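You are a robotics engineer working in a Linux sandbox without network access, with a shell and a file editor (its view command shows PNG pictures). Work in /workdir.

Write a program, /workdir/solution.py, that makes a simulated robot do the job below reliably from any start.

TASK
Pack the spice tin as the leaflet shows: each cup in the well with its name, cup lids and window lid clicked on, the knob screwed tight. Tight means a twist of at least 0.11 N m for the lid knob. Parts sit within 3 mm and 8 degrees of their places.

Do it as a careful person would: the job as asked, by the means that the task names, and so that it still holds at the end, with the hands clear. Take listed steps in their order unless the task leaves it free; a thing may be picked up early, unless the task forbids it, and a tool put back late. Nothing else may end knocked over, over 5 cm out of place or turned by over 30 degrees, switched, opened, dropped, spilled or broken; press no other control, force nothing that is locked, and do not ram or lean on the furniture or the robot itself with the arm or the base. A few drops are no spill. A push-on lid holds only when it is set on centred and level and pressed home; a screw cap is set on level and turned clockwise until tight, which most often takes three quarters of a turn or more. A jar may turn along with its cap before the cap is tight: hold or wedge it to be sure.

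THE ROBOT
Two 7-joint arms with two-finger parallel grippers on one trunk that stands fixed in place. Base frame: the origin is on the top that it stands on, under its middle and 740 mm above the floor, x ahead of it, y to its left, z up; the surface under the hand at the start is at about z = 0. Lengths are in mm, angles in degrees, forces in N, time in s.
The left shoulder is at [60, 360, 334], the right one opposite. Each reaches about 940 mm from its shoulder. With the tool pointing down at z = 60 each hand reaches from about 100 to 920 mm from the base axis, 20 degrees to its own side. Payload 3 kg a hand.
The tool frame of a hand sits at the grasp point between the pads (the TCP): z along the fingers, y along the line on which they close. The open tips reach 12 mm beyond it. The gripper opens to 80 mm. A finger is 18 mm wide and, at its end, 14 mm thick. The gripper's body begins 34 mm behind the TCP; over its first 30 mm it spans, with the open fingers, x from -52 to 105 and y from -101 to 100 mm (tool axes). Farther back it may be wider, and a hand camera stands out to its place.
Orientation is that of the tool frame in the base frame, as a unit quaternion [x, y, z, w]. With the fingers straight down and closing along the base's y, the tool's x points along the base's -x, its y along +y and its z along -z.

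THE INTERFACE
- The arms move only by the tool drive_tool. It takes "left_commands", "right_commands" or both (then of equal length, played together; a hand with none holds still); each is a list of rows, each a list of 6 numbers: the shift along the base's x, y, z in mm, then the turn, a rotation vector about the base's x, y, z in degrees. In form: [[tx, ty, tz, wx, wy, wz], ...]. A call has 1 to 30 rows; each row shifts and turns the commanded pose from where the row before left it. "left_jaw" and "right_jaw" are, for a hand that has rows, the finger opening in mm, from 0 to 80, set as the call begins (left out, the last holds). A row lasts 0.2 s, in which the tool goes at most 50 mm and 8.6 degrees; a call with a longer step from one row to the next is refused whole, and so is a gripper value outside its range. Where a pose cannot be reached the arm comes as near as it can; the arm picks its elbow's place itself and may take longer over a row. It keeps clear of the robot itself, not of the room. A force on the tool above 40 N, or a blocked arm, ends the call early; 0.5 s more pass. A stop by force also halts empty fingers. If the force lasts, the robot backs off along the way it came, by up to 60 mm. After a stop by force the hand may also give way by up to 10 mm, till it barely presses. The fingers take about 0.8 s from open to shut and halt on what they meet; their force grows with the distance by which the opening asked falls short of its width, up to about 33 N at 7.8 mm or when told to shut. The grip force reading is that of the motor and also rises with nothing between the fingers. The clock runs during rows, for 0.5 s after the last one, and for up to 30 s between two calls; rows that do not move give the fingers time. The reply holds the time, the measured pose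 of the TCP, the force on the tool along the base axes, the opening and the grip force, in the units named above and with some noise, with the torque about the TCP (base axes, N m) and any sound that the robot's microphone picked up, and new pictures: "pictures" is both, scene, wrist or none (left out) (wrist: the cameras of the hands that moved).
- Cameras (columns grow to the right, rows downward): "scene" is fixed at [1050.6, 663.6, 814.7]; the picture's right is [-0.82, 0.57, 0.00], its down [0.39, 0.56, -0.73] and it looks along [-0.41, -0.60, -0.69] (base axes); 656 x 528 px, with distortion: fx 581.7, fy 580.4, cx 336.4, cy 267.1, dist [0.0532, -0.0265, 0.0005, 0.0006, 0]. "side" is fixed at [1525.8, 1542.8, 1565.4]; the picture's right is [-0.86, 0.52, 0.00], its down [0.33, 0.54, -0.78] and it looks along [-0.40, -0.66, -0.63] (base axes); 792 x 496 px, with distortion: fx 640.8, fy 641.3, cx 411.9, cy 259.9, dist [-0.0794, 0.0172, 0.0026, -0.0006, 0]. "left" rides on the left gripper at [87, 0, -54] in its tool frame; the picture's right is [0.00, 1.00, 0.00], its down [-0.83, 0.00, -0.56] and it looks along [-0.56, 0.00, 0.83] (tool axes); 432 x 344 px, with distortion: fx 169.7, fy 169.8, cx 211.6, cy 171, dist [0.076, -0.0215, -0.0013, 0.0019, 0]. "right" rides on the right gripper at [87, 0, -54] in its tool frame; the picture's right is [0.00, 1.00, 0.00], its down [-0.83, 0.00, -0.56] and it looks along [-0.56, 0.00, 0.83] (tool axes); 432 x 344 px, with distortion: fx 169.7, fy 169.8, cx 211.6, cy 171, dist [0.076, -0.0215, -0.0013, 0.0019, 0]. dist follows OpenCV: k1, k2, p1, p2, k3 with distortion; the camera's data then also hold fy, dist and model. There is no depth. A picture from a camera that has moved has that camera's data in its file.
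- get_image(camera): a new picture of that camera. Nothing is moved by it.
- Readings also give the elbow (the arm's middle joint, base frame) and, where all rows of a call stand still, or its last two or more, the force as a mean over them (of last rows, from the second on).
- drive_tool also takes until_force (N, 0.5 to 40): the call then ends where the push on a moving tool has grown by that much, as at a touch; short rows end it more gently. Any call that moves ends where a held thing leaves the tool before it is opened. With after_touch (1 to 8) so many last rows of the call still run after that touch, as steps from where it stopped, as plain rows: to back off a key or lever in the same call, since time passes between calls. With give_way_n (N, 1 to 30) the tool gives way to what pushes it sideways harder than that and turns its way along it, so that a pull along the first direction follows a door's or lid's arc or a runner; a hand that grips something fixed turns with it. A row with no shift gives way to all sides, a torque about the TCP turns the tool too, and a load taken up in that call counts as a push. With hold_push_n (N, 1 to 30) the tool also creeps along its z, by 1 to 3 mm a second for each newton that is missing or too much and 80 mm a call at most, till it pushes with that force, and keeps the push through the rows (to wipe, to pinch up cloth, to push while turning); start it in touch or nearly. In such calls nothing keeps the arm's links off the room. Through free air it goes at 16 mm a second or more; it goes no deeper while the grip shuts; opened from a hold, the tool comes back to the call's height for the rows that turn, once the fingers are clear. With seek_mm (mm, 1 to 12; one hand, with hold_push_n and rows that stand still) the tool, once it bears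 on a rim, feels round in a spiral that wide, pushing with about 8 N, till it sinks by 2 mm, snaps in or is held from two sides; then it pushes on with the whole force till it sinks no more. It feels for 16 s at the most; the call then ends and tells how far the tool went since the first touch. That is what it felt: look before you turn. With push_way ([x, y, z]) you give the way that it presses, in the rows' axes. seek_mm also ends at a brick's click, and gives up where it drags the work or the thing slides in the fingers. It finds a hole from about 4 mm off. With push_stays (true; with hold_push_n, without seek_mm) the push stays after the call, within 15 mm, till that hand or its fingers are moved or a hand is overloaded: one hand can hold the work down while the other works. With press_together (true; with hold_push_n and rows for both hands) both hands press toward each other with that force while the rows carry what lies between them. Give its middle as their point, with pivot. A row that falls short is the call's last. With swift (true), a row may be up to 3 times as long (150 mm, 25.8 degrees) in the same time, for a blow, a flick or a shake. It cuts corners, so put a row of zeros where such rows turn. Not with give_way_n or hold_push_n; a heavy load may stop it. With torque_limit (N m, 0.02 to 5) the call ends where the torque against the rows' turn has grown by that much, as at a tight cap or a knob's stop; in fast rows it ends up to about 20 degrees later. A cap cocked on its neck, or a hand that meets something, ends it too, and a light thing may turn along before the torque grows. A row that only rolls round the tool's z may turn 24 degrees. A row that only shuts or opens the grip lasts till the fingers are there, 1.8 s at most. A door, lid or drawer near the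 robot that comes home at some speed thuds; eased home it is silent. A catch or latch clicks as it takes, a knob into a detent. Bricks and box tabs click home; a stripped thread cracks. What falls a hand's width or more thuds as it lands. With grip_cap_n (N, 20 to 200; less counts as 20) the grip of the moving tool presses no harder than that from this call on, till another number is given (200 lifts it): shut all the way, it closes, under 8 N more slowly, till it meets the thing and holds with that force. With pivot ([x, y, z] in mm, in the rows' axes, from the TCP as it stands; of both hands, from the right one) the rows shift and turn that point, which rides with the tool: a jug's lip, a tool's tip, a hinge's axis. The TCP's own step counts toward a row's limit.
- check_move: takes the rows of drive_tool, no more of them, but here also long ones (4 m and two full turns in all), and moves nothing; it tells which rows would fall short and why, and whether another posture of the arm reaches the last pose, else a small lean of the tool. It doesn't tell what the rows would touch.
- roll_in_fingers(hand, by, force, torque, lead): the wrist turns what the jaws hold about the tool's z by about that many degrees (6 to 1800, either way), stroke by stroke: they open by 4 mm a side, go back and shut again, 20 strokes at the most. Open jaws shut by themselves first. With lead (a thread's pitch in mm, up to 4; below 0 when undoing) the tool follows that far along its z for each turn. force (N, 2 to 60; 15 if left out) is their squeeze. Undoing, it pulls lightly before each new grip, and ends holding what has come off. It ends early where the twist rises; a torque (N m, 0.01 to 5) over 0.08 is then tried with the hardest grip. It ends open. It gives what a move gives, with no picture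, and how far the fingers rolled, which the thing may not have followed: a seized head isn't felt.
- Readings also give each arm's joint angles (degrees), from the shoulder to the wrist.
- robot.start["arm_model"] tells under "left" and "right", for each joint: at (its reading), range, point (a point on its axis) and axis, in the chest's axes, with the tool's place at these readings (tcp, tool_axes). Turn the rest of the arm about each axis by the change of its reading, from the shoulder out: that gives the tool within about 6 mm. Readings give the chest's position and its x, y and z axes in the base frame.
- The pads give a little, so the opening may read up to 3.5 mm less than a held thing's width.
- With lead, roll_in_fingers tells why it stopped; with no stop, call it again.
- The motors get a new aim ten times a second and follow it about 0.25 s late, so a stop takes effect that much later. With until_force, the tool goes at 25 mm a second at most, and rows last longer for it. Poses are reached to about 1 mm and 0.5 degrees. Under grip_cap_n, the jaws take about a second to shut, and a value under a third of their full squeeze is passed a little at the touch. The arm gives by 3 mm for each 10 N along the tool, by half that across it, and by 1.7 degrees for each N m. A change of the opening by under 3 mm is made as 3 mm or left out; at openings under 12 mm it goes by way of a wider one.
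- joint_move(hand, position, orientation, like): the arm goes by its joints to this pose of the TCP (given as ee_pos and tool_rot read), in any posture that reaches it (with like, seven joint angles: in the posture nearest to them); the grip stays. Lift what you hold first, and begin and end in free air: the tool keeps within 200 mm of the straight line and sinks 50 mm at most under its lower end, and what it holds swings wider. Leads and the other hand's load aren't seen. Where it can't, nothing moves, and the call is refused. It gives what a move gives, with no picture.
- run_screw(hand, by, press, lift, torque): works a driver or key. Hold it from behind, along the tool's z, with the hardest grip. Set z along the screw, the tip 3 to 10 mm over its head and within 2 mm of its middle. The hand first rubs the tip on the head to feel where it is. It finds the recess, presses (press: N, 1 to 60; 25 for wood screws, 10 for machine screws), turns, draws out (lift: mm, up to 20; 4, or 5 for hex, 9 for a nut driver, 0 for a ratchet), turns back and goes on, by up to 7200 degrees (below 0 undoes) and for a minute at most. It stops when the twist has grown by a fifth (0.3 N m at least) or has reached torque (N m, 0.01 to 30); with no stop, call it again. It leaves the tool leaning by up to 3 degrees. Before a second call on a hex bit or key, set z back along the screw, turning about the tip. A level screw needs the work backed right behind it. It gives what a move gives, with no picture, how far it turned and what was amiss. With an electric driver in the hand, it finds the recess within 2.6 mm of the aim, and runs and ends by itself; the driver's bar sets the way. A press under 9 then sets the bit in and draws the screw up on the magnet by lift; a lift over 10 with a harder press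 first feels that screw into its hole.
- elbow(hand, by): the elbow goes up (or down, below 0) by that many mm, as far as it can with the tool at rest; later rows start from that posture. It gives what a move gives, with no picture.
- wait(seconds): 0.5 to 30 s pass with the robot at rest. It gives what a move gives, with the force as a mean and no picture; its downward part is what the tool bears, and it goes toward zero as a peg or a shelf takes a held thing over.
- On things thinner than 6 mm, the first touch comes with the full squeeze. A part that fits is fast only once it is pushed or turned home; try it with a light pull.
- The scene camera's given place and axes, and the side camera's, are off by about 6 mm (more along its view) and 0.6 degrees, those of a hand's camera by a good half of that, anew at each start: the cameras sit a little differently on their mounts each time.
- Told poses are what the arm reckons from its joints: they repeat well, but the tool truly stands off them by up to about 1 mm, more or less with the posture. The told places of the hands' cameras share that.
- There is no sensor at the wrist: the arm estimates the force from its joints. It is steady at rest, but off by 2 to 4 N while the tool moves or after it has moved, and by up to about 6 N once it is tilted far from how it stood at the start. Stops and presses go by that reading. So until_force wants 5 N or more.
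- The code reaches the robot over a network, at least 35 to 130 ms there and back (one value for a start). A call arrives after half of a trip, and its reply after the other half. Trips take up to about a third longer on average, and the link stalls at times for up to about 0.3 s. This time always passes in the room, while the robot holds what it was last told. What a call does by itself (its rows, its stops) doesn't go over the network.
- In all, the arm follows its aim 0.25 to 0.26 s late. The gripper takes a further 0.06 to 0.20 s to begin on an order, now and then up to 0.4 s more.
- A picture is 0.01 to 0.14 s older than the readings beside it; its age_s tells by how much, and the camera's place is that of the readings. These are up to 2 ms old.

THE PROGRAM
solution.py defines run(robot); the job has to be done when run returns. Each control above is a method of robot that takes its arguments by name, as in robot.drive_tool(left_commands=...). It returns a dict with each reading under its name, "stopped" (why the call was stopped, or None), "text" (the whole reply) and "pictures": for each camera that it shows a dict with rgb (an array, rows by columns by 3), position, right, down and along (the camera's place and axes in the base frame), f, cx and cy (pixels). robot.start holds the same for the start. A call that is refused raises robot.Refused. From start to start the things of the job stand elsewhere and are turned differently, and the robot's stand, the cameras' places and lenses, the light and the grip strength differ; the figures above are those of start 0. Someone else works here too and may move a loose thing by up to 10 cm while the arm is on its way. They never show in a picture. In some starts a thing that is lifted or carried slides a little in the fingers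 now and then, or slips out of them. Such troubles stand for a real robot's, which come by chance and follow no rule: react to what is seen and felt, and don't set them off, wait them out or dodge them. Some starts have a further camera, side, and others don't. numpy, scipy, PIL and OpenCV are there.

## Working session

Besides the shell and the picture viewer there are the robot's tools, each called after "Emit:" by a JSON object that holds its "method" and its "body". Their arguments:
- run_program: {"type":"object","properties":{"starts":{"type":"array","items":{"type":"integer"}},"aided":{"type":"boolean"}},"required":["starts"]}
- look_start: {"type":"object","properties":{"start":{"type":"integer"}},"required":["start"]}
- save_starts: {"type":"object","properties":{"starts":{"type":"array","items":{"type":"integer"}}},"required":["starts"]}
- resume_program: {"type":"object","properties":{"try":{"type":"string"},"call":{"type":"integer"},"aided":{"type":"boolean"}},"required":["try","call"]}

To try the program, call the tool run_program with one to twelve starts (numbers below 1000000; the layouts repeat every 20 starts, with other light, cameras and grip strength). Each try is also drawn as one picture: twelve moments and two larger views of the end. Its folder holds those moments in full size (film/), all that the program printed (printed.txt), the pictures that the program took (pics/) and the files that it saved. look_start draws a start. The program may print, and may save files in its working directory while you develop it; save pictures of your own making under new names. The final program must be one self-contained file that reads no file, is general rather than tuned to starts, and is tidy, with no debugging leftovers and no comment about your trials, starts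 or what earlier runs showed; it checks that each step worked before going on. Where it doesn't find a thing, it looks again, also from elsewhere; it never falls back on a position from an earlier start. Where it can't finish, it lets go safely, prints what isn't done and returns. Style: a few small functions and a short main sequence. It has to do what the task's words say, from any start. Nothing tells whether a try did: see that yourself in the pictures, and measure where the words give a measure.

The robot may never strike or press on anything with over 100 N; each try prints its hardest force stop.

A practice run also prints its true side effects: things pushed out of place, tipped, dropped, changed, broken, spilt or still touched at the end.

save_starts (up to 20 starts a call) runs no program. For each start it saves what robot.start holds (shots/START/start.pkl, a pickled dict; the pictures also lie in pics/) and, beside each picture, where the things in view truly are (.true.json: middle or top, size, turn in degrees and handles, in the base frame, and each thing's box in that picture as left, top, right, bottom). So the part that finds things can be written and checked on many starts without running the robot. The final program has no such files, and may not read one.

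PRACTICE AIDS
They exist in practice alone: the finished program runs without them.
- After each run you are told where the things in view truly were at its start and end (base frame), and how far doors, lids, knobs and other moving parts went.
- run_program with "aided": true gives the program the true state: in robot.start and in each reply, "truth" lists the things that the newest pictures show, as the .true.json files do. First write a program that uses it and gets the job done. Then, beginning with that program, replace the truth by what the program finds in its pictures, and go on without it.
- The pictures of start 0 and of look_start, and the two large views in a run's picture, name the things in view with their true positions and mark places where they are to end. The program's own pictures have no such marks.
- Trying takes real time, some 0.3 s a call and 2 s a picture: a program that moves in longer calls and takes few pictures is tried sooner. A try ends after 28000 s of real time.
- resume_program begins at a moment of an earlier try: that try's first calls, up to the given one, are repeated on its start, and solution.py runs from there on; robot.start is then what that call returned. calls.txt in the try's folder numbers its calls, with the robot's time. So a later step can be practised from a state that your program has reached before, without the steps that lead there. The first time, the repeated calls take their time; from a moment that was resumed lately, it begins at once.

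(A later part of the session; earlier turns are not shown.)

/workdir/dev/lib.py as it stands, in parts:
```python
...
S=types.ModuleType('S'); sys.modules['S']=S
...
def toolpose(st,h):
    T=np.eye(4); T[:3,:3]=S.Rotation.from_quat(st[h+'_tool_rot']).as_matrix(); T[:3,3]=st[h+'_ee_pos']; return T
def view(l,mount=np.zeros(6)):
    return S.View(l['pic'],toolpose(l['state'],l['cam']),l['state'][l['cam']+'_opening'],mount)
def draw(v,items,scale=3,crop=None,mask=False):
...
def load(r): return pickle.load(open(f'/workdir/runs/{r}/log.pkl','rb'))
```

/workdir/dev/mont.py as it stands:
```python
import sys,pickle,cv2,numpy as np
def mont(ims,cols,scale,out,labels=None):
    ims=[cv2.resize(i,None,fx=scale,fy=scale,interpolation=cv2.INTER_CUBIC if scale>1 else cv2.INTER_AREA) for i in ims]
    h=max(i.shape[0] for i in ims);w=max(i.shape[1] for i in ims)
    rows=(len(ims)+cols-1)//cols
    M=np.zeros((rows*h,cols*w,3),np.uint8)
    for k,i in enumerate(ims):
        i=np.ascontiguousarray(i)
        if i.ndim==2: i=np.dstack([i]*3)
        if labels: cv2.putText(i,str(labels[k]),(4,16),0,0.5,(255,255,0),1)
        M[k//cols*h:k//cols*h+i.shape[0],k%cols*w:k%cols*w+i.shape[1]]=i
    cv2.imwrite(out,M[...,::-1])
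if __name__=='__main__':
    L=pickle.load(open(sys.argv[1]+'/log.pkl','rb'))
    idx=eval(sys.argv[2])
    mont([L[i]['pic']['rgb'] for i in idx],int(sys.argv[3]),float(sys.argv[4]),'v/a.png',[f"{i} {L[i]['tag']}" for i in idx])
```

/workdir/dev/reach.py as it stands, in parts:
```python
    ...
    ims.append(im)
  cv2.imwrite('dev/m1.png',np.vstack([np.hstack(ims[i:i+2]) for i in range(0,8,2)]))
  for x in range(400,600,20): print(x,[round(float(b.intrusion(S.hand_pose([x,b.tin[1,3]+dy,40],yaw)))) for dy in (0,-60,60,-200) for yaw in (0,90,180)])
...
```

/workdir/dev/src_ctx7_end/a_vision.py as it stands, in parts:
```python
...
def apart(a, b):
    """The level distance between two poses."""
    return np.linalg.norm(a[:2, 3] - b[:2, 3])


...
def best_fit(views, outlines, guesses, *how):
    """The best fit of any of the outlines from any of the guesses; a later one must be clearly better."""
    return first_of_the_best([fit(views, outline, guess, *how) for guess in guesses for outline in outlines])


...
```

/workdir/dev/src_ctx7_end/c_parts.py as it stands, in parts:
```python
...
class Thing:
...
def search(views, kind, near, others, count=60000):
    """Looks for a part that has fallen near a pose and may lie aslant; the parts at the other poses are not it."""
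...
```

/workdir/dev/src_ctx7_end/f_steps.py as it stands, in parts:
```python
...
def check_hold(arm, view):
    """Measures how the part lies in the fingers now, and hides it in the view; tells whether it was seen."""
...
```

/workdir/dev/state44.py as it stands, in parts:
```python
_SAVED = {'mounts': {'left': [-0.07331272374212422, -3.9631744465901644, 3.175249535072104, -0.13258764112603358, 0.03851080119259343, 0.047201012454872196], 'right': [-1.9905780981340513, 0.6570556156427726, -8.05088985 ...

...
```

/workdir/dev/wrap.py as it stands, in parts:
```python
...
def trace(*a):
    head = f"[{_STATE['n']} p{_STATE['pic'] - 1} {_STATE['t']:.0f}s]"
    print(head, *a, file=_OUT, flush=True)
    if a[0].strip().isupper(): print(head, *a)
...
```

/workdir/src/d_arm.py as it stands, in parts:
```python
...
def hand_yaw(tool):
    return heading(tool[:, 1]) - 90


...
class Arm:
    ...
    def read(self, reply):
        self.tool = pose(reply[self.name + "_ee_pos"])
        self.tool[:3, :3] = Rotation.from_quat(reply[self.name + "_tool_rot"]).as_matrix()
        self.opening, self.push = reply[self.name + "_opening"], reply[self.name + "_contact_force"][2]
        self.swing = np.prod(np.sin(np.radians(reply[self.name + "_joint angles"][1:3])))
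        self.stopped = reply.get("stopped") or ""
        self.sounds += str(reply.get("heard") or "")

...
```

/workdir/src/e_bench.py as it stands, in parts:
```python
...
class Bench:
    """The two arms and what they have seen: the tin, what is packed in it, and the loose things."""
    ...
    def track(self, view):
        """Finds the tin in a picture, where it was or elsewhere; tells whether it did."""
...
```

Emit:
{"method": "run_program", "body": {"starts": [76,63,59,65,70,66,60,72], "aided": true}}

```text
start 76: the program ran to its end; ended at 1058 s after 618 calls; force stops 0; side effects: none; picture: runs/049_start76/film.png
truly, at the start (base frame, mm): spice tin middle [520.0, -90.0, 41.0], turned 90.0 degrees; turmeric cup middle [741.0, -335.0, 18.0], turned -51.0 degrees; chilli cup middle [596.0, -609.0, 18.0], turned -16.0 degrees; mint cup middle [705.0, -254.0, 18.0], turned 88.0 degrees; cumin cup middle [707.0, -87.0, 18.0], turned 45.0 degrees; salt cup middle [720.0, -179.0, 18.0], turned 105.0 degrees; mustard cup middle [681.0, -428.0, 18.0], turned -49.0 degrees; rock salt cup middle [558.0, -503.0, 18.0], turned 68.0 degrees; inner lid middle [520.0, -335.0, 10.0], turned 90.0 degrees; spice scoop middle [649.0, -251.0, 7.0], turned 93.0 degrees; spice scoop middle [733.0, 361.0, 7.0], turned 114.0 degrees; cup lid middle [702.0, 5.0, 10.0], turned 91.0 degrees; cup lid middle [678.0, 79.0, 10.0], turned 17.0 degrees; cup lid middle [726.0, 153.0, 10.0], turned 89.0 degrees; cup lid middle [689.0, 242.0, 10.0], turned 147.0 degrees; cup lid middle [666.0, 363.0, 10.0], turned 90.0 degrees
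truly, at the end (base frame, mm): spice tin middle [520.0, -92.0, 41.0], turned 90.0 degrees; turmeric cup middle [521.0, -91.0, 22.0], turned -5.0 degrees; chilli cup middle [521.0, -27.0, 22.0], turned 75.0 degrees; mint cup middle [463.0, -58.0, 22.0], turned -153.0 degrees; cumin cup middle [462.0, -125.0, 22.0], turned 104.0 degrees; salt cup middle [520.0, -159.0, 22.0], turned 164.0 degrees; mustard cup middle [577.0, -126.0, 22.0], turned -100.0 degrees; rock salt cup middle [579.0, -59.0, 22.0], turned 87.0 degrees; inner lid middle [520.0, -92.0, 68.0], turned 90.0 degrees; spice scoop middle [568.0, -92.0, 69.0], turned 90.0 degrees; spice scoop middle [472.0, -91.0, 69.0], turned 90.0 degrees; cup lid middle [521.0, -91.0, 44.0], turned 51.0 degrees; cup lid middle [521.0, -27.0, 44.0], turned 121.0 degrees; cup lid middle [463.0, -58.0, 44.0], turned -82.0 degrees; cup lid middle [462.0, -125.0, 44.0], turned 25.0 degrees; cup lid middle [579.0, -59.0, 44.0], turned 139.0 degrees
[618 p101 1058s] END 19

start 63: the program ran to its end; ended at 1082 s after 638 calls; force stops 0; side effects: none; picture: runs/049_start63/film.png
truly, at the start (base frame, mm): spice tin middle [491.0, -41.0, 41.0], turned -1.0 degrees; turmeric cup middle [565.0, -445.0, 18.0], turned -22.0 degrees; chilli cup middle [663.0, -455.0, 18.0], turned 61.0 degrees; mint cup middle [672.0, -367.0, 18.0], turned -159.0 degrees; cumin cup middle [714.0, -279.0, 18.0], turned 37.0 degrees; salt cup middle [710.0, -191.0, 18.0], turned 112.0 degrees; mustard cup middle [416.0, -546.0, 18.0], turned 57.0 degrees; rock salt cup middle [549.0, -561.0, 18.0], turned -167.0 degrees; inner lid middle [520.0, -285.0, 10.0], turned 90.0 degrees; spice scoop middle [744.0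, -76.0, 7.0], turned 93.0 degrees; spice scoop middle [762.0, 96.0, 7.0], turned 96.0 degrees; cup lid middle [648.0, -37.0, 10.0], turned 94.0 degrees; cup lid middle [695.0, 104.0, 10.0], turned 99.0 degrees; cup lid middle [731.0, 230.0, 10.0], turned 60.0 degrees; cup lid middle [715.0, 451.0, 10.0], turned -80.0 degrees; cup lid middle [635.0, 416.0, 10.0], turned -91.0 degrees
truly, at the end (base frame, mm): spice tin middle [490.0, -42.0, 41.0], turned -1.0 degrees; turmeric cup middle [491.0, -42.0, 22.0], turned -32.0 degrees; chilli cup middle [557.0, -43.0, 22.0], turned 29.0 degrees; mint cup middle [524.0, 16.0, 22.0], turned -121.0 degrees; cumin cup middle [457.0, 17.0, 22.0], turned 154.0 degrees; salt cup middle [423.0, -40.0, 22.0], turned -109.0 degrees; mustard cup middle [455.0, -98.0, 22.0], turned 125.0 degrees; rock salt cup middle [522.0, -101.0, 22.0], turned 131.0 degrees; inner lid middle [490.0, -42.0, 68.0], turned -1.0 degrees; spice scoop middle [488.0, -90.0, 69.0], turned -1.0 degrees; spice scoop middle [491.0, 6.0, 69.0], turned -1.0 degrees; cup lid middle [455.0, -98.0, 44.0], turned -102.0 degrees; cup lid middle [491.0, -42.0, 44.0], turned 137.0 degrees; cup lid middle [557.0, -43.0, 44.0], turned 89.0 degrees; cup lid middle [522.0, -101.0, 44.0], turned -131.0 degrees; cup lid middle [423.0, -40.0, 44.0], turned 97.0 degrees
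[638 p105 1082s] END 19

start 59: the program ran to its end; ended at 1228 s after 684 calls; force stops 0; side effects: none; picture: runs/049_start59/film.png
truly, at the start (base frame, mm): spice tin middle [506.0, -41.0, 41.0], turned 96.0 degrees; turmeric cup middle [733.0, -280.0, 18.0], turned 91.0 degrees; chilli cup middle [598.0, -492.0, 18.0], turned -24.0 degrees; mint cup middle [722.0, -210.0, 18.0], turned 88.0 degrees; cumin cup middle [702.0, -4.0, 18.0], turned 143.0 degrees; salt cup middle [703.0, -91.0, 18.0], turned 87.0 degrees; mustard cup middle [717.0, -395.0, 18.0], turned -11.0 degrees; rock salt cup middle [382.0, -543.0, 18.0], turned 94.0 degrees; inner lid middle [520.0, -285.0, 10.0], turned 90.0 degrees; spice scoop middle [629.0, -418.0, 7.0], turned 4.0 degrees; spice scoop middle [644.0, 87.0, 7.0], turned 90.0 degrees; cup lid middle [622.0, 378.0, 10.0], turned -114.0 degrees; cup lid middle [696.0, 94.0, 10.0], turned 93.0 degrees; cup lid middle [681.0, 186.0, 10.0], turned -178.0 degrees; cup lid middle [339.0, 267.0, 10.0], turned 96.0 degrees; cup lid middle [740.0, 387.0, 10.0], turned -167.0 degrees
truly, at the end (base frame, mm): spice tin middle [506.0, -44.0, 41.0], turned 96.0 degrees; turmeric cup middle [507.0, -45.0, 22.0], turned 11.0 degrees; chilli cup middle [499.0, 22.0, 22.0], turned 29.0 degrees; mint cup middle [445.0, -18.0, 22.0], turned -146.0 degrees; cumin cup middle [452.0, -84.0, 22.0], turned 29.0 degrees; salt cup middle [513.0, -111.0, 22.0], turned 153.0 degrees; mustard cup middle [568.0, -71.0, 22.0], turned -54.0 degrees; rock salt cup middle [561.0, -4.0, 22.0], turned -134.0 degrees; inner lid middle [507.0, -46.0, 68.0], turned 96.0 degrees; spice scoop middle [555.0, -39.0, 69.0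], turned 97.0 degrees; spice scoop middle [460.0, -50.0, 69.0], turned 97.0 degrees; cup lid middle [452.0, -84.0, 44.0], turned 122.0 degrees; cup lid middle [507.0, -45.0, 44.0], turned 110.0 degrees; cup lid middle [499.0, 22.0, 44.0], turned 128.0 degrees; cup lid middle [445.0, -18.0, 44.0], turned -107.0 degrees; cup lid middle [568.0, -71.0, 44.0], turned -171.0 degrees
[88 p27 159s] SLIP chilli [ 659.4 -266.9   84.8] 
[91 p28 164s] FELL [('chilli cup', [689.0, -286.0, 18.0], 0, [0.0, 36.0])] tin [505.8 -41.3]
[182 p46 301s] FELL [('cumin cup', [453.0, -80.0, 22.0], 0, [4.0, 40.0])] tin [505.7 -42.1]
[182 p46 301s] FOUND [453.5 -79.9   5.2] tilt 3 0.84
[617 p109 999s] AGAIN window lid
[624 p110 1010s] AGAIN window lid
[624 p110 1010s] ASIDE window lid
[684 p116 1228s] END 19

start 65: the program ran to its end; ended at 1224 s after 690 calls; force stops 0; side effects: none; picture: runs/049_start65/film.png
truly, at the start (base frame, mm): spice tin middle [508.0, -34.0, 41.0], turned 83.0 degrees; turmeric cup middle [703.0, -418.0, 18.0], turned -137.0 degrees; chilli cup middle [578.0, -597.0, 18.0], turned -128.0 degrees; mint cup middle [680.0, -282.0, 18.0], turned 77.0 degrees; cumin cup middle [707.0, -55.0, 18.0], turned 96.0 degrees; salt cup middle [716.0, -141.0, 18.0], turned 101.0 degrees; mustard cup middle [541.0, -442.0, 18.0], turned -169.0 degrees; rock salt cup middle [365.0, -453.0, 18.0], turned 70.0 degrees; inner lid middle [520.0, -285.0, 10.0], turned 90.0 degrees; spice scoop middle [657.0, -194.0, 7.0], turned 90.0 degrees; spice scoop middle [652.0, 62.0, 7.0], turned 99.0 degrees; cup lid middle [728.0, 35.0, 10.0], turned 36.0 degrees; cup lid middle [688.0, 173.0, 10.0], turned 97.0 degrees; cup lid middle [688.0, 261.0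, 10.0], turned -125.0 degrees; cup lid middle [692.0, 498.0, 10.0], turned 104.0 degrees; cup lid middle [658.0, 399.0, 10.0], turned -40.0 degrees
truly, at the end (base frame, mm): spice tin middle [509.0, -34.0, 41.0], turned 83.0 degrees; turmeric cup middle [510.0, -33.0, 22.0], turned -122.0 degrees; chilli cup middle [517.0, 32.0, 22.0], turned 16.0 degrees; mint cup middle [456.0, 5.0, 22.0], turned -170.0 degrees; cumin cup middle [449.0, -61.0, 22.0], turned 159.0 degrees; salt cup middle [502.0, -98.0, 22.0], turned 143.0 degrees; mustard cup middle [563.0, -74.0, 22.0], turned 145.0 degrees; rock salt cup middle [571.0, -8.0, 22.0], turned 94.0 degrees; inner lid middle [511.0, -34.0, 68.0], turned 84.0 degrees; spice scoop middle [559.0, -38.0, 69.0], turned 84.0 degrees; spice scoop middle [464.0, -29.0, 69.0], turned 84.0 degrees; cup lid middle [510.0, -33.0, 44.0], turned 100.0 degrees; cup lid middle [449.0, -61.0, 44.0], turned -20.0 degrees; cup lid middle [517.0, 32.0, 44.0], turned -37.0 degrees; cup lid middle [571.0, -8.0, 44.0], turned 168.0 degrees; cup lid middle [502.0, -98.0, 44.0], turned -117.0 degrees
[571 p98 922s] AGAIN second scoop
[581 p99 934s] AGAIN second scoop
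[581 p99 934s] ASIDE second scoop
[607 p102 980s] AGAIN second scoop
[644 p108 1032s] AGAIN window lid
[690 p112 1223s] END 19

start 70: the program ran to its end; ended at 1113 s after 664 calls; force stops 0; side effects: none; picture: runs/049_start70/film.png
truly, at the start (base frame, mm): spice tin middle [503.0, -88.0, 41.0], turned 86.0 degrees; turmeric cup middle [717.0, -480.0, 18.0], turned -173.0 degrees; chilli cup middle [630.0, -483.0, 18.0], turned 174.0 degrees; mint cup middle [695.0, -270.0, 18.0], turned 79.0 degrees; cumin cup middle [725.0, -75.0, 18.0], turned 90.0 degrees; salt cup middle [723.0, -191.0, 18.0], turned 82.0 degrees; mustard cup middle [648.0, -355.0, 18.0], turned -20.0 degrees; rock salt cup middle [516.0, -561.0, 18.0], turned -76.0 degrees; inner lid middle [479.0, -346.0, 10.0], turned 92.0 degrees; spice scoop middle [658.0, -134.0, 7.0], turned 75.0 degrees; spice scoop middle [657.0, 18.0, 7.0], turned 82.0 degrees; cup lid middle [727.0, 42.0, 10.0], turned 79.0 degrees; cup lid middle [718.0, 134.0, 10.0], turned 111.0 degrees; cup lid middle [693.0, 233.0, 10.0], turned 109.0 degrees; cup lid middle [696.0, 360.0, 10.0], turned -118.0 degrees; cup lid middle [531.0, 411.0, 10.0], turned 113.0 degrees
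truly, at the end (base frame, mm): spice tin middle [503.0, -88.0, 41.0], turned 86.0 degrees; turmeric cup middle [504.0, -88.0, 22.0], turned -156.0 degrees; chilli cup middle [508.0, -22.0, 22.0], turned -89.0 degrees; mint cup middle [447.0, -51.0, 22.0], turned -165.0 degrees; cumin cup middle [442.0, -118.0, 22.0], turned -115.0 degrees; salt cup middle [499.0, -154.0, 22.0], turned 124.0 degrees; mustard cup middle [559.0, -125.0, 22.0], turned -74.0 degrees; rock salt cup middle [563.0, -58.0, 22.0], turned -49.0 degrees; inner lid middle [503.0, -88.0, 68.0], turned 86.0 degrees; spice scoop middle [550.0, -91.0, 69.0], turned 86.0 degrees; spice scoop middle [455.0, -84.0, 69.0], turned 86.0 degrees; cup lid middle [504.0, -88.0, 44.0], turned 145.0 degrees; cup lid middle [508.0, -22.0, 44.0], turned -148.0 degrees; cup lid middle [442.0, -118.0, 44.0], turned -15.0 degrees; cup lid middle [499.0, -154.0, 44.0], turned 169.0 degrees; cup lid middle [559.0, -125.0, 44.0], turned 100.0 degrees
[664 p105 1113s] END 19

start 66: the program ran to its end; ended at 1035 s after 599 calls; force stops 0; side effects: none; picture: runs/049_start66/film.png
truly, at the start (base frame, mm): spice tin middle [506.0, -84.0, 41.0], turned 86.0 degrees; turmeric cup middle [688.0, -381.0, 18.0], turned 64.0 degrees; chilli cup middle [682.0, -596.0, 18.0], turned -18.0 degrees; mint cup middle [732.0, -282.0, 18.0], turned 92.0 degrees; cumin cup middle [703.0, -99.0, 18.0], turned 166.0 degrees; salt cup middle [698.0, -175.0, 18.0], turned 90.0 degrees; mustard cup middle [726.0, -487.0, 18.0], turned -175.0 degrees; rock salt cup middle [461.0, -516.0, 18.0], turned -115.0 degrees; inner lid middle [509.0, -351.0, 10.0], turned 92.0 degrees; spice scoop middle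 [660.0, -261.0, 7.0], turned 75.0 degrees; spice scoop middle [651.0, 27.0, 7.0], turned 91.0 degrees; cup lid middle [714.0, -9.0, 10.0], turned 119.0 degrees; cup lid middle [725.0, 85.0, 10.0], turned -50.0 degrees; cup lid middle [675.0, 170.0, 10.0], turned 88.0 degrees; cup lid middle [709.0, 251.0, 10.0], turned 80.0 degrees; cup lid middle [573.0, 413.0, 10.0], turned -69.0 degrees
truly, at the end (base frame, mm): spice tin middle [506.0, -84.0, 41.0], turned 86.0 degrees; turmeric cup middle [507.0, -83.0, 22.0], turned 72.0 degrees; chilli cup middle [510.0, -17.0, 22.0], turned 135.0 degrees; mint cup middle [450.0, -46.0, 22.0], turned -143.0 degrees; cumin cup middle [445.0, -113.0, 22.0], turned -28.0 degrees; salt cup middle [500.0, -150.0, 22.0], turned 155.0 degrees; mustard cup middle [561.0, -122.0, 22.0], turned 141.0 degrees; rock salt cup middle [566.0, -54.0, 22.0], turned -88.0 degrees; inner lid middle [507.0, -83.0, 68.0], turned 86.0 degrees; spice scoop middle [459.0, -79.0, 69.0], turned 86.0 degrees; spice scoop middle [554.0, -84.0, 69.0], turned 87.0 degrees; cup lid middle [507.0, -83.0, 44.0], turned 85.0 degrees; cup lid middle [510.0, -17.0, 44.0], turned 51.0 degrees; cup lid middle [450.0, -46.0, 44.0], turned -86.0 degrees; cup lid middle [445.0, -113.0, 44.0], turned -44.0 degrees; cup lid middle [566.0, -54.0, 44.0], turned -21.0 degrees
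[599 p103 1035s] END 19

start 60: the program ran to its end; ended at 1131 s after 649 calls; force stops 0; side effects: none; picture: runs/049_start60/film.png
truly, at the start (base frame, mm): spice tin middle [520.0, -90.0, 41.0], turned 90.0 degrees; turmeric cup middle [734.0, -350.0, 18.0], turned -11.0 degrees; chilli cup middle [659.0, -517.0, 18.0], turned -80.0 degrees; mint cup middle [723.0, -271.0, 18.0], turned 160.0 degrees; cumin cup middle [687.0, -93.0, 18.0], turned -142.0 degrees; salt cup middle [695.0, -171.0, 18.0], turned 90.0 degrees; mustard cup middle [726.0, -429.0, 18.0], turned 89.0 degrees; rock salt cup middle [464.0, -597.0, 18.0], turned -69.0 degrees; inner lid middle [500.0, -337.0, 10.0], turned 90.0 degrees; spice scoop middle [644.0, -217.0, 7.0], turned 90.0 degrees; spice scoop middle [647.0, 48.0, 7.0], turned 91.0 degrees; cup lid middle [708.0, -3.0, 10.0], turned 90.0 degrees; cup lid middle [712.0, 72.0, 10.0], turned 93.0 degrees; cup lid middle [742.0, 172.0, 10.0], turned -64.0 degrees; cup lid middle [685.0, 285.0, 10.0], turned 27.0 degrees; cup lid middle [580.0, 463.0, 10.0], turned -179.0 degrees
truly, at the end (base frame, mm): spice tin middle [520.0, -91.0, 41.0], turned 90.0 degrees; turmeric cup middle [521.0, -92.0, 22.0], turned -90.0 degrees; chilli cup middle [519.0, -25.0, 22.0], turned -1.0 degrees; mint cup middle [462.0, -57.0, 22.0], turned -79.0 degrees; cumin cup middle [461.0, -123.0, 22.0], turned 38.0 degrees; salt cup middle [519.0, -157.0, 22.0], turned 59.0 degrees; mustard cup middle [578.0, -124.0, 22.0], turned 42.0 degrees; rock salt cup middle [578.0, -58.0, 22.0], turned -29.0 degrees; inner lid middle [520.0, -91.0, 68.0], turned 90.0 degrees; spice scoop middle [567.0, -92.0,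 69.0], turned 90.0 degrees; spice scoop middle [473.0, -91.0, 69.0], turned 90.0 degrees; cup lid middle [521.0, -92.0, 44.0], turned 51.0 degrees; cup lid middle [519.0, -25.0, 44.0], turned -162.0 degrees; cup lid middle [462.0, -57.0, 44.0], turned 116.0 degrees; cup lid middle [461.0, -123.0, 44.0], turned -103.0 degrees; cup lid middle [578.0, -58.0, 44.0], turned 151.0 degrees
[509 p85 786s] SLIP scoop [ 679.9 -152.   133.8] 
[511 p86 789s] FELL [('spice scoop', [679.0, -155.0, 7.0], 0, [0.0, 13.0])] tin [520.6 -89.9]
[519 p90 806s] FELL [('spice scoop', [679.0, -155.0, 7.0], 0, [0.0, 13.0])] tin [520.6 -89.9]
[519 p90 806s] TIPPED [ 678.1 -154.2    0. ] 4 (array([ 678.1, -154.2,    6.5]), array([0., 0., 1.])) 0.67
[649 p109 1131s] END 19

start 72: the program ran to its end; ended at 1264 s after 703 calls; force stops 0; side effects: none; picture: runs/049_start72/film.png
truly, at the start (base frame, mm): spice tin middle [501.0, -97.0, 41.0], turned -179.0 degrees; turmeric cup middle [704.0, -343.0, 18.0], turned 87.0 degrees; chilli cup middle [665.0, -518.0, 18.0], turned 45.0 degrees; mint cup middle [694.0, -272.0, 18.0], turned 1.0 degrees; cumin cup middle [714.0, -89.0, 18.0], turned -35.0 degrees; salt cup middle [718.0, -198.0, 18.0], turned -104.0 degrees; mustard cup middle [729.0, -424.0, 18.0], turned 174.0 degrees; rock salt cup middle [286.0, -434.0, 18.0], turned -89.0 degrees; inner lid middle [520.0, -335.0, 10.0], turned 90.0 degrees; spice scoop middle [644.0, -217.0, 7.0], turned 90.0 degrees; spice scoop middle [650.0, -51.0, 7.0], turned 89.0 degrees; cup lid middle [711.0, 5.0, 10.0], turned 86.0 degrees; cup lid middle [721.0, 78.0, 10.0], turned 95.0 degrees; cup lid middle [712.0, 157.0, 10.0], turned 83.0 degrees; cup lid middle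 [695.0, 251.0, 10.0], turned -153.0 degrees; cup lid middle [673.0, 363.0, 10.0], turned 31.0 degrees
truly, at the end (base frame, mm): spice tin middle [502.0, -99.0, 41.0], turned -179.0 degrees; turmeric cup middle [502.0, -99.0, 22.0], turned 91.0 degrees; chilli cup middle [435.0, -101.0, 22.0], turned -144.0 degrees; mint cup middle [469.0, -158.0, 22.0], turned 31.0 degrees; cumin cup middle [535.0, -156.0, 22.0], turned -134.0 degrees; salt cup middle [569.0, -98.0, 22.0], turned -134.0 degrees; mustard cup middle [535.0, -41.0, 22.0], turned -147.0 degrees; rock salt cup middle [467.0, -42.0, 22.0], turned 3.0 degrees; inner lid middle [503.0, -99.0, 68.0], turned -179.0 degrees; spice scoop middle [502.0, -148.0, 69.0], turned -179.0 degrees; spice scoop middle [501.0, -52.0, 69.0], turned -179.0 degrees; cup lid middle [502.0, -99.0, 44.0], turned 36.0 degrees; cup lid middle [435.0, -101.0, 44.0], turned -44.0 degrees; cup lid middle [469.0, -158.0, 44.0], turned 2.0 degrees; cup lid middle [535.0, -156.0, 44.0], turned 177.0 degrees; cup lid middle [535.0, -41.0, 44.0], turned 111.0 degrees
[595 p104 963s] AGAIN window lid
[604 p105 976s] AGAIN window lid
[604 p105 976s] ASIDE window lid
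[625 p108 1017s] AGAIN window lid
[635 p109 1031s] AGAIN window lid
[635 p109 1031s] ASIDE window lid
[703 p115 1264s] END 19
```

```bash
cd /workdir && for s in 59 72; do echo == $s; sed -n '/fetch window lid/,/fetch knob/p' runs/049_start$s/trace.txt | cut -c1-150; done; echo == 65; sed -n '/fetch second scoop/,/fetch knob/p' runs/049_start65/trace.txt | cut -c1-150
```

```text
== 59
[601 p107 972s]  fetch window lid left yaw -40 plain True [519.7 210.8] [(array([520. , 211.4]), 0.77)]
[604 p108 977s]   second [-0.4 -0.4] 0.0 0.75
[606 p108 981s]   take window lid [519.6 211.   29. ] short 0.4 [520.3 210.4  29.4]
[607 p108 982s]   width 19.1
[610 p109 988s]   hold [ 0.7 -0.4 -0.2] tilt 0.3 0.6
[610 p109 988s]   track [505.7 -44.2] 96.3 0.5 first 0.49 0.0
[616 p109 996s]   entry [ 1.   0.1 13.4]
[617 p109 999s]   set [506.5 -44.6 101.4] gap 4.5 [506.9 -43.6 105.9] -2.1 
[617 p109 999s] AGAIN window lid
[620 p110 1001s]   hold [0.2 0.1 0.8] tilt 2.3 0.4
[620 p110 1001s]   track [505.6 -44.4] 96.2 0.5 first 0.49 0.0
[623 p110 1007s]   entry [ 0.2  0.  14.3]
[624 p110 1010s]   set [506.4 -44.7 101.4] gap 4.9 [506.4 -44.  106.3] -2.8 
[624 p110 1010s] AGAIN window lid
[624 p110 1010s] ASIDE window lid
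[624 p110 1010s]   aside [560.8 194.7  29.4] 0
[631 p111 1026s]  fetch window lid left yaw -14 plain True [560.  195.1] [(array([560.4, 195.1]), 0.85)]
[634 p112 1031s]   second [-0.3 -0.3] 0.0 0.93
[639 p112 1038s]   take window lid [560.1 194.7  29. ] short -0.9 [559.8 193.9  28.1]
[640 p112 1039s]   width 19.1
[643 p113 1045s]   hold [-0.1 -0.4  0.3] tilt 0.5 0.89
[643 p113 1045s]   track [505.6 -44.3] 96.3 0.51 first 0.51 0.0
[646 p113 1050s]   entry [-0.1  0.1 14.1]
[647 p113 1053s]   set [505.8 -44.   99.8] gap 2.2 [505.5 -43.8 102. ] -2.4 
[648 p113 1054s]    press [505.7 -43.6 101.4] 0.4 
[649 p113 1054s]    press [505.6 -43.7 101.2] 2.3 
[650 p113 1055s]    press [505.8 -43.7 101.1] 6.8 
[651 p113 1056s]    press [505.9 -43.8 101.1] 9.4 
[652 p113 1057s]    press [506.  -43.8 101. ] 13.6 
[653 p113 1058s]    press [506. -44. 101.] 15.6 
[654 p113 1059s]    press [505.5 -43.4 100.1] 18.1 snap
[660 p114 1070s]  fetch knob right yaw 10 plain True [ 349.4 -413.4] [(array([ 350.2, -412.6]), 0.83)]
== 72
[579 p102 936s]  fetch window lid left yaw -40 plain True [515.  143.3] [(array([514.7, 144.8]), 0.81)]
[582 p103 941s]   second [ 0.  -0.1] 0.0 0.94
[587 p103 947s]   take window lid [514.7 144.8  29. ] short 0.3 [514.8 145.3  29.3]
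[588 p103 948s]   width 19.2
[591 p104 954s]   hold [-0.5 -0.2  0. ] tilt 0.4 0.8
[591 p104 954s]   track [503.9 -97.7] -178.8 0.55 first 0.55 0.0
[594 p104 960s]   entry [-0.3  0.1 14.2]
[595 p104 963s]   set [504.1 -97.4 101.3] gap 5.2 [503.7 -97.3 106.5] -0.6 
[595 p104 963s] AGAIN window lid
[598 p105 965s]   hold [-0.5  0.2  0.5] tilt 2.3 0.82
[598 p105 965s]   track [504.7 -97.6] -179.2 0.54 first 0.51 1.0
[603 p105 973s]   entry [-0.1  0.2 14.1]
[604 p105 976s]   set [504.3 -97.6 100.8] gap 6.2 [504.4 -97.4 107. ] -0.1 
[604 p105 976s] AGAIN window lid
[604 p105 976s] ASIDE window lid
[604 p105 976s]   aside [559.6 141.6  28.8] 2
[611 p106 992s]  fetch window lid left yaw -9 plain True [560.  141.6] [(array([561.1, 141.2]), 0.87)]
[614 p107 997s]   second [-0.2  0.1] 0.0 0.84
[617 p107 1002s]   take window lid [561.  141.3  29. ] short -0.4 [561.2 141.   28.6]
[618 p107 1003s]   width 19.2
[621 p108 1009s]   hold [-0.1  0.1 -0.8] tilt 0.2 0.8
[621 p108 1009s]   track [503.4 -97.5] -178.8 0.52 first 0.51 0.0
[624 p108 1015s]   entry [ 0.1  0.  13.8]
[625 p108 1017s]   set [503.8 -97.5 101.4] gap 3.7 [503.9 -97.5 105.1] -0.1 
[625 p108 1017s] AGAIN window lid
[628 p109 1020s]   hold [-1.  -0.2  0.9] tilt 2.6 0.84
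[628 p109 1020s]   track [503.2 -97.4] -178.3 0.53 first 0.53 0.4
[634 p109 1028s]   entry [ 0.2 -0.3 14.1]
[635 p109 1031s]   set [503.4 -97.2 100.6] gap 4.5 [503.5 -97.  105.1] -1.6 
[635 p109 1031s] AGAIN window lid
[635 p109 1031s] ASIDE window lid
[635 p109 1031s]   aside [560.1 141.7  28.6] 3
[643 p110 1050s]  fetch window lid left yaw -69 plain True [560.  141.6] [(array([560.2, 140.9]), 0.67)]
[646 p111 1055s]   second [-0.2 -0. ] 0.0 0.71
[651 p111 1061s]   take window lid [560.  140.9  29. ] short 0.4 [560.  140.8  29.4]
[652 p111 1062s]   width 19.2
[655 p112 1068s]   hold [ 0.3 -0.1  0.5] tilt 0.4 0.83
[655 p112 1068s]   track [503.5 -97.6] -178.7 0.53 first 0.53 0.0
[661 p112 1077s]   entry [-0.3  0.4 14.6]
[662 p112 1080s]   set [503.5 -97.5 100.9] gap 1.4 [503.  -97.1 102.3] -1.0 
[663 p112 1081s]    press [503.  -97.3 102.1] 2.8 
[664 p112 1082s]    press [503.  -97.3 102.1] 5.7 
[665 p112 1083s]    press [503.1 -97.3 102. ] 9.2 
[666 p112 1084s]    press [503.2 -97.5 102. ] 12.0 
[667 p112 1084s]    press [503.2 -97.5 102. ] 13.7 
[668 p112 1085s]    press [503.4 -97.6 101.8] 17.4 
[669 p112 1086s]    press [502.9 -97.1 101.2] 18.4 snap
[675 p113 1098s]  fetch knob right yaw 0 plain True [ 609.8 -609.9] [(array([ 610.1, -610.2]), 0.83)]
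== 65
[552 p96 894s]  fetch second scoop left yaw -96 plain True [700.  107.5] [(array([701.9, 108.7]), 0.86)]
[555 p97 898s]   second [-0.7  0.2] 0.4 0.85
[558 p97 902s]   take scoop [701.6 113.4  14.5] short 0.0 [701.4 113.9  14.5]
[559 p97 903s]   width 11.0
[564 p98 912s]   hold [ 0.4 -0.   0.5] tilt 0.2 0.74
[564 p98 912s]   track [510.9 -32.2] 85.2 0.56 first 0.56 0.0
[564 p98 912s]   base [-0.  -0.1] 0.68
[570 p98 920s]   entry [ 0.4 -0.2  8.9]
[571 p98 922s]   set [464.4 -23.4  76.1] gap 5.2 [465.3 -23.1  81.3] 1.0 
[571 p98 922s] AGAIN second scoop
[574 p99 925s]   hold [ 0. -0. -0.] tilt 0.0 0.66
[574 p99 925s]   track [511.1 -32.5] 85.0 0.58 first 0.58 0.0
[574 p99 925s]   base [-0. -0.] 0.7
[580 p99 932s]   entry [ 0.2 -0.5  9. ]
[581 p99 934s]   set [464.6 -23.6  76.1] gap 5.2 [465.5 -23.8  81.3] -0.7 
[581 p99 934s] AGAIN second scoop
[581 p99 934s] ASIDE second scoop
[581 p99 934s]   aside [700.4 112.   14.1] 0
[589 p100 953s]  fetch second scoop left yaw -95 plain True [700.  107.5] [(array([701.3, 106.1]), 0.82)]
[592 p101 958s]   second [-0.   0.4] 0.6 0.92
[594 p101 960s]   take scoop [701.7 111.1  14.5] short -0.6 [701.2 110.9  13.9]
[595 p101 962s]   width 11.0
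[600 p102 970s]   hold [-0.2 -0.   0.3] tilt 0.4 0.67
[600 p102 970s]   track [511.  -32.4] 85.1 0.56 first 0.56 0.0
[600 p102 970s]   base [-0.  -0.1] 0.66
[606 p102 978s]   entry [ 0.6 -0.7  9.3]
[607 p102 980s]   set [464.6 -23.5  75.6] gap 5.2 [465.4 -23.7  80.8] 1.3 
[607 p102 980s] AGAIN second scoop
[610 p103 983s]   hold [-0.2  0.   0. ] tilt 0.3 0.67
[610 p103 983s]   track [510.8 -32.5] 85.0 0.55 first 0.55 0.0
[610 p103 983s]   base [-0.  -0.1] 0.66
[616 p103 990s]   entry [-0.3  0.   9.1]
[617 p103 993s]   set [464.5 -23.4  75.6] gap 0.3 [464.4 -23.6  75.9] 0.2 
[623 p105 1000s]   inspect second scoop [ 0.9  0.9 -0.1] rise 1.5 turn -1.0 0.82
[625 p106 1004s]  fetch window lid left yaw -40 plain True [520.5 211.6] [(array([520.7, 213.2]), 0.79)]
[628 p107 1008s]   second [-0.4 -0.3] 0.0 0.8
[633 p107 1014s]   take window lid [520.3 212.8  29. ] short 0.3 [520.8 212.1  29.3]
[634 p107 1016s]   width 19.2
[637 p108 1022s]   hold [-0.5 -0.   0.5] tilt 0.2 0.94
[637 p108 1022s]   track [511.1 -32. ] 86.4 0.51 first 0.5 1.1
[643 p108 1030s]   entry [ 0.2  0.5 13.6]
[644 p108 1032s]   set [512.5 -31.3 100.8] gap 4.9 [511.9 -31.3 105.7] -2.3 
[644 p108 1032s] AGAIN window lid
[647 p109 1035s]   hold [-0.7  0.3 -0.4] tilt 2.0 0.9
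[647 p109 1035s]   track [510.2 -32.6] 84.9 0.57 first 0.56 1.1
[651 p109 1040s]   entry [ 0.1  0.1 14.1]
[652 p109 1043s]   set [511.4 -32.4 101.3] gap 1.4 [510.4 -32.6 102.7] -2.0 
[653 p109 1044s]    press [510.5 -32.5 102.4] 1.3 
[654 p109 1045s]    press [510.6 -32.5 102.4] 3.6 
[655 p109 1046s]    press [510.8 -32.7 102.3] 7.9 
[656 p109 1047s]    press [510.9 -33.  102.1] 9.9 
[657 p109 1048s]    press [510.  -32.8 101.3] 12.0 snap
[663 p110 1059s]  fetch knob right yaw 0 plain True [ 718.6 -556.3] [(array([ 718.9, -555.9]), 0.85)]
```

```bash
cd /workdir && cat > dev/t.py <<'E'
from lib import *
import re,os
ims=[]; keep={}
for s in (76,63,59,65,70,66,60,72):
    r=f'049_start{s}'; L=load(r); T=open(f'runs/{r}/trace.txt').read()
    seg=T[T.index('fetch window lid'):T.index('fetch knob')]
    snap=np.array(re.search(r'press \[(.*?)\].*snap',seg).group(1).split(),float)
    keep[s]=[l for l in L if l['packed'] and 'rock salt lid' in l['packed']]
    for l in L:
        if l['held']=='window lid':
            v=view(l,l['mount']); arm=types.SimpleNamespace(held=S.Thing(S.WINDOW_LID,'',None),tool=v.tool,grip=l['grip'])
            S.check_hold(arm,v)
            b=S.Bench.__new__(S.Bench); b.tin=l['tin']; b.packed={'inner lid':S.Thing(S.INNER_LID,'',l['packed']['inner lid'])}
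            b.track(v)
            rim,q=S.best_fit([v],[S.TIN_OUTLINE],[b.tin],(3,3,0,0,0,0),(2,1.2,0.8,0.8))
            tr=[t for t in l['truth'] if t['name'] in('spice tin','inner lid')]
            off=(v.tool@arm.grip)[:2,3]-v.tool[:2,3]
            print(s,'yaw',round(S.hand_yaw(v.tool)),'track',b.tin[:2,3],'rim',rim[:2,3],round(q,2),'snap',snap[:2]+off,'truth',[t['centre'][:2] for t in tr],'lid rel',l['packed']['inner lid'][:2,3])
            if s in(72,76) and len(ims)<2: ims.append(draw(v,[(S.TIN_OUTLINE,rim)],2,mask=True))
        if l['held']=='knob' and S.apart(toolpose(l['state'],l['cam']),l['tin'])<30: pass
pickle.dump({s:k for s,k in keep.items() if s in(59,65,72)},open('dev/late.pkl','wb'))
cv2.imwrite('dev/m1.png',np.hstack(ims)[...,::-1])
E
python3 dev/t.py; ls -la dev/late.pkl; for s in 65 72; do grep "track\|inspect\|base" runs/049_start$s/trace.txt | cut -c1-110; done
```

```text
76 yaw 29 track [520.15 -91.39] rim [521.61 -89.67] 0.73 snap [520.63 -90.88] truth [[521.0, -91.0], [521.0, -91.0]] lid rel [ 0.43 -0.54]
63 yaw -1 track [491.63 -40.11] rim [492.27 -39.83] 0.67 snap [491.22 -40.87] truth [[491.0, -41.0], [491.0, -41.0]] lid rel [ 0.62 -0.98]
59 yaw -24 track [505.69 -44.2 ] rim [507.1 -42.3] 0.82 snap [504.67 -43.16] truth [[507.0, -41.0], [507.0, -43.0]] lid rel [-0.4 -1. ]
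59 yaw -24 track [505.64 -44.37] rim [507.04 -42.46] 0.85 snap [504.63 -43.09] truth [[507.0, -42.0], [507.0, -43.0]] lid rel [-0.4 -1. ]
59 yaw -24 track [505.59 -44.35] rim [507.01 -42.66] 0.82 snap [505.28 -43.94] truth [[507.0, -42.0], [507.0, -44.0]] lid rel [-0.4 -1. ]
65 yaw 25 track [511.11 -31.98] rim [511.24 -31.53] 0.65 snap [508.66 -33.4 ] truth [[509.0, -34.0], [511.0, -34.0]] lid rel [ 0.27 -1.07]
65 yaw 27 track [510.19 -32.56] rim [510.73 -31.36] 0.87 snap [507.84 -33.36] truth [[509.0, -34.0], [511.0, -34.0]] lid rel [ 0.27 -1.07]
70 yaw 26 track [503.57 -88.15] rim [505.06 -86.67] 0.71 snap [503.92 -87.61] truth [[504.0, -88.0], [504.0, -88.0]] lid rel [ 0.07 -0.51]
66 yaw 27 track [506.54 -82.18] rim [506.86 -81.53] 0.64 snap [505.79 -82.96] truth [[506.0, -84.0], [507.0, -83.0]] lid rel [ 0.83 -0.44]
60 yaw 30 track [521.28 -90.74] rim [522.02 -89.27] 0.65 snap [520.77 -90.85] truth [[520.0, -90.0], [521.0, -90.0]] lid rel [0.06 0.77]
72 yaw 0 track [503.87 -97.67] rim [503.23 -96.83] 0.64 snap [502.85 -97.47] truth [[501.0, -97.0], [503.0, -98.0]] lid rel [0.26 0.32]
72 yaw 1 track [504.73 -97.64] rim [504.32 -96.95] 0.57 snap [502.18 -96.95] truth [[501.0, -97.0], [503.0, -98.0]] lid rel [0.26 0.32]
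72 yaw 1 track [503.42 -97.49] rim [502.88 -96.65] 0.72 snap [502.44 -97.11] truth [[501.0, -97.0], [503.0, -98.0]] lid rel [0.26 0.32]
72 yaw 1 track [503.24 -97.35] rim [503.21 -96.74] 0.62 snap [501.49 -97.35] truth [[502.0, -97.0], [503.0, -98.0]] lid rel [0.26 0.32]
72 yaw 1 track [503.54 -97.63] rim [502.75 -96.69] 0.63 snap [503.17 -97.11] truth [[502.0, -97.0], [503.0, -98.0]] lid rel [0.26 0.32]
-rw-r--r-- 1 agent agent 40061488 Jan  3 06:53 dev/late.pkl
[65 p23 125s]   track [507.3 -33.1] 83.8 0.68 first 0.66 0.3
[78 p25 143s]   inspect turmeric [0.5 0.6 1.3] rise 2.3 turn 0.0 1.0
[91 p28 171s]   track [507.5 -33.1] 83.6 0.85 first 0.85 0.0
[104 p30 189s]   inspect chilli [-0.1 -0.8  0.3] rise 1.6 turn -0.0 1.0
[120 p33 216s]   track [507.7 -32.9] 83.6 0.76 first 0.76 0.0
[133 p35 234s]   inspect mint [0.3 0.5 1. ] rise 2.1 turn -0.0 0.96
[148 p38 258s]   track [507.6 -33. ] 83.6 0.83 first 0.82 0.0
[160 p40 275s]   inspect cumin [-0.6 -0.3  0.3] rise 1.6 turn 0.0 0.95
[183 p48 317s]   track [507.8 -32.7] 82.9 0.73 first 0.72 0.0
[196 p50 335s]   inspect salt [0.8 0.7 1.9] rise 3.1 turn 0.0 0.9
[212 p53 360s]   track [507.8 -32.7] 83.6 0.63 first 0.62 0.0
[223 p55 377s]   inspect mustard [-0.3 -0.2  1.1] rise 2.4 turn -0.0 1.0
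[238 p58 405s]   track [507.5 -32.9] 83.5 0.74 first 0.74 0.0
[251 p60 423s]   inspect rock salt [ 0.8 -0.2  0.5] rise 2.0 turn 0.0 0.94
[268 p63 451s]   track [509.3 -32.1] 83.9 0.72 first 0.72 0.0
[268 p63 451s]   base [ 0.  -0.4] 1.0
[299 p66 494s]   track [509.1 -33. ] 83.9 0.84 first 0.84 0.0
[299 p66 494s]   base [ 0.2 -0.3] 1.0
[345 p71 565s]   track [509.6 -32.2] 84.0 0.82 first 0.82 0.0
[345 p71 565s]   base [0.1 0.2] 0.92
[375 p74 611s]   track [509.8 -32.2] 84.0 0.68 first 0.68 0.0
[375 p74 611s]   base [-0.3  0.5] 0.86
[403 p77 657s]   track [509.5 -32.7] 84.3 0.67 first 0.67 0.0
[403 p77 657s]   base [1.  1.8] 0.6
[432 p80 703s]   track [509.9 -32.7] 84.6 0.71 first 0.71 0.0
[432 p80 703s]   base [-1.   0.6] 1.0
[462 p83 749s]   track [510.1 -33.4] 84.8 0.81 first 0.81 0.0
[462 p83 749s]   base [-0.6 -0.3] 0.87
[493 p86 793s]   track [509.  -33.2] 84.4 0.78 first 0.78 0.0
[503 p88 811s]   inspect inner lid [ 0.8  0.3 -0.1] rise 0.1 turn -0.1 0.7
[535 p93 868s]   track [508.7 -32.9] 84.9 0.78 first 0.78 0.0
[535 p93 868s]   base [-0.1 -0.1] 0.77
[548 p95 885s]   inspect first scoop [ 1.2  1.  -0. ] rise 0.5 turn -0.1 0.76
[564 p98 912s]   track [510.9 -32.2] 85.2 0.56 first 0.56 0.0
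[564 p98 912s]   base [-0.  -0.1] 0.68
[574 p99 925s]   track [511.1 -32.5] 85.0 0.58 first 0.58 0.0
[574 p99 925s]   base [-0. -0.] 0.7
[600 p102 970s]   track [511.  -32.4] 85.1 0.56 first 0.56 0.0
[600 p102 970s]   base [-0.  -0.1] 0.66
[610 p103 983s]   track [510.8 -32.5] 85.0 0.55 first 0.55 0.0
[610 p103 983s]   base [-0.  -0.1] 0.66
[623 p105 1000s]   inspect second scoop [ 0.9  0.9 -0.1] rise 1.5 turn -1.0 0.82
[637 p108 1022s]   track [511.1 -32. ] 86.4 0.51 first 0.5 1.1
[647 p109 1035s]   track [510.2 -32.6] 84.9 0.57 first 0.56 1.1
[677 p112 1082s]   track [508.3 -33.2] 84.9 0.84 first 0.84 0.0
[677 p112 1082s]   base [ 0. -0.] 0.85
[74 p27 140s]   track [500.8 -96.9] -179.3 0.83 first 0.83 0.0
[87 p29 158s]   inspect turmeric [-0.3 -0.7  0.9] rise 1.8 turn -0.0 1.0
[104 p32 187s]   track [500.8 -97.3] -179.4 0.78 first 0.78 0.0
[114 p34 202s]   inspect chilli [-0.8  0.   1.3] rise 2.6 turn -0.0 0.92
[130 p37 225s]   track [501.4 -97.4] -179.8 0.74 first 0.74 0.0
[143 p39 243s]   inspect mint [0.3 1.1 0.9] rise 2.1 turn 0.0 0.94
[156 p42 266s]   track [501.  -96.8] -179.6 0.73 first 0.72 0.0
[167 p44 282s]   inspect cumin [-0.1  0.   0.6] rise 2.0 turn 0.0 0.99
[180 p47 302s]   track [500.8 -96.7] -179.7 0.72 first 0.71 0.0
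[190 p49 317s]   inspect salt [0.8 0.2 0.1] rise 2.0 turn -0.0 0.92
[204 p52 341s]   track [500.8 -97. ] -179.6 0.77 first 0.77 0.0
[214 p54 356s]   inspect mustard [0.8 0.2 0.7] rise 1.9 turn -0.0 0.99
[243 p59 408s]   track [501.  -97.1] -179.6 0.72 first 0.71 0.0
[256 p61 426s]   inspect rock salt [-0.3  1.2 -0. ] rise 1.6 turn 0.0 0.96
[269 p64 447s]   track [501.1 -96.8] -179.5 0.7 first 0.7 0.0
[269 p64 447s]   base [-0.1  0. ] 1.0
[298 p67 493s]   track [501.4 -97.1] -179.6 0.61 first 0.61 0.0
[298 p67 493s]   base [1.1 0.4] 0.97
[326 p70 535s]   track [501.8 -97.1] -179.6 0.66 first 0.66 0.0
[326 p70 535s]   base [1.1 0.7] 0.96
[357 p73 579s]   track [502.3 -97. ] -179.4 0.59 first 0.59 0.0
[357 p73 579s]   base [1.1 0.5] 0.87
[391 p76 626s]   track [502.2 -96.8] -179.3 0.68 first 0.68 0.0
[391 p76 626s]   base [0.2 0.9] 0.72
[422 p79 670s]   track [502.2 -97. ] -179.2 0.78 first 0.78 0.0
[422 p79 670s]   base [-0.1  0. ] 0.9
[451 p82 717s]   track [502.6 -97.5] -179.2 0.69 first 0.69 0.0
[451 p82 717s]   base [ 1.2 -1. ] 0.73
[479 p85 764s]   track [502.8 -97.7] -179.1 0.71 first 0.71 0.0
[493 p87 784s]   inspect inner lid [-0.3 -0.2  0. ] rise 0.8 turn -0.0 0.8
[524 p92 844s]   track [502.8 -97.9] -179.0 0.69 first 0.69 0.0
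[524 p92 844s]   base [-0.   0.1] 0.85
[535 p94 860s]   inspect first scoop [ 0.3 -1.1  0.7] rise 1.3 turn -1.2 0.7
[566 p99 915s]   track [503.4 -98.1] -179.5 0.76 first 0.76 0.0
[566 p99 915s]   base [-0.  0.] 0.83
[576 p101 930s]   inspect second scoop [-0.6  0.5 -0.3] rise 1.3 turn -0.9 0.69
[591 p104 954s]   track [503.9 -97.7] -178.8 0.55 first 0.55 0.0
[598 p105 965s]   track [504.7 -97.6] -179.2 0.54 first 0.51 1.0
[621 p108 1009s]   track [503.4 -97.5] -178.8 0.52 first 0.51 0.0
[628 p109 1020s]   track [503.2 -97.4] -178.3 0.53 first 0.53 0.4
[655 p112 1068s]   track [503.5 -97.6] -178.7 0.53 first 0.53 0.0
[690 p115 1122s]   track [502.4 -97.7] -178.7 0.89 first 0.89 0.0
[690 p115 1122s]   base [ 0. -0.] 0.9
```

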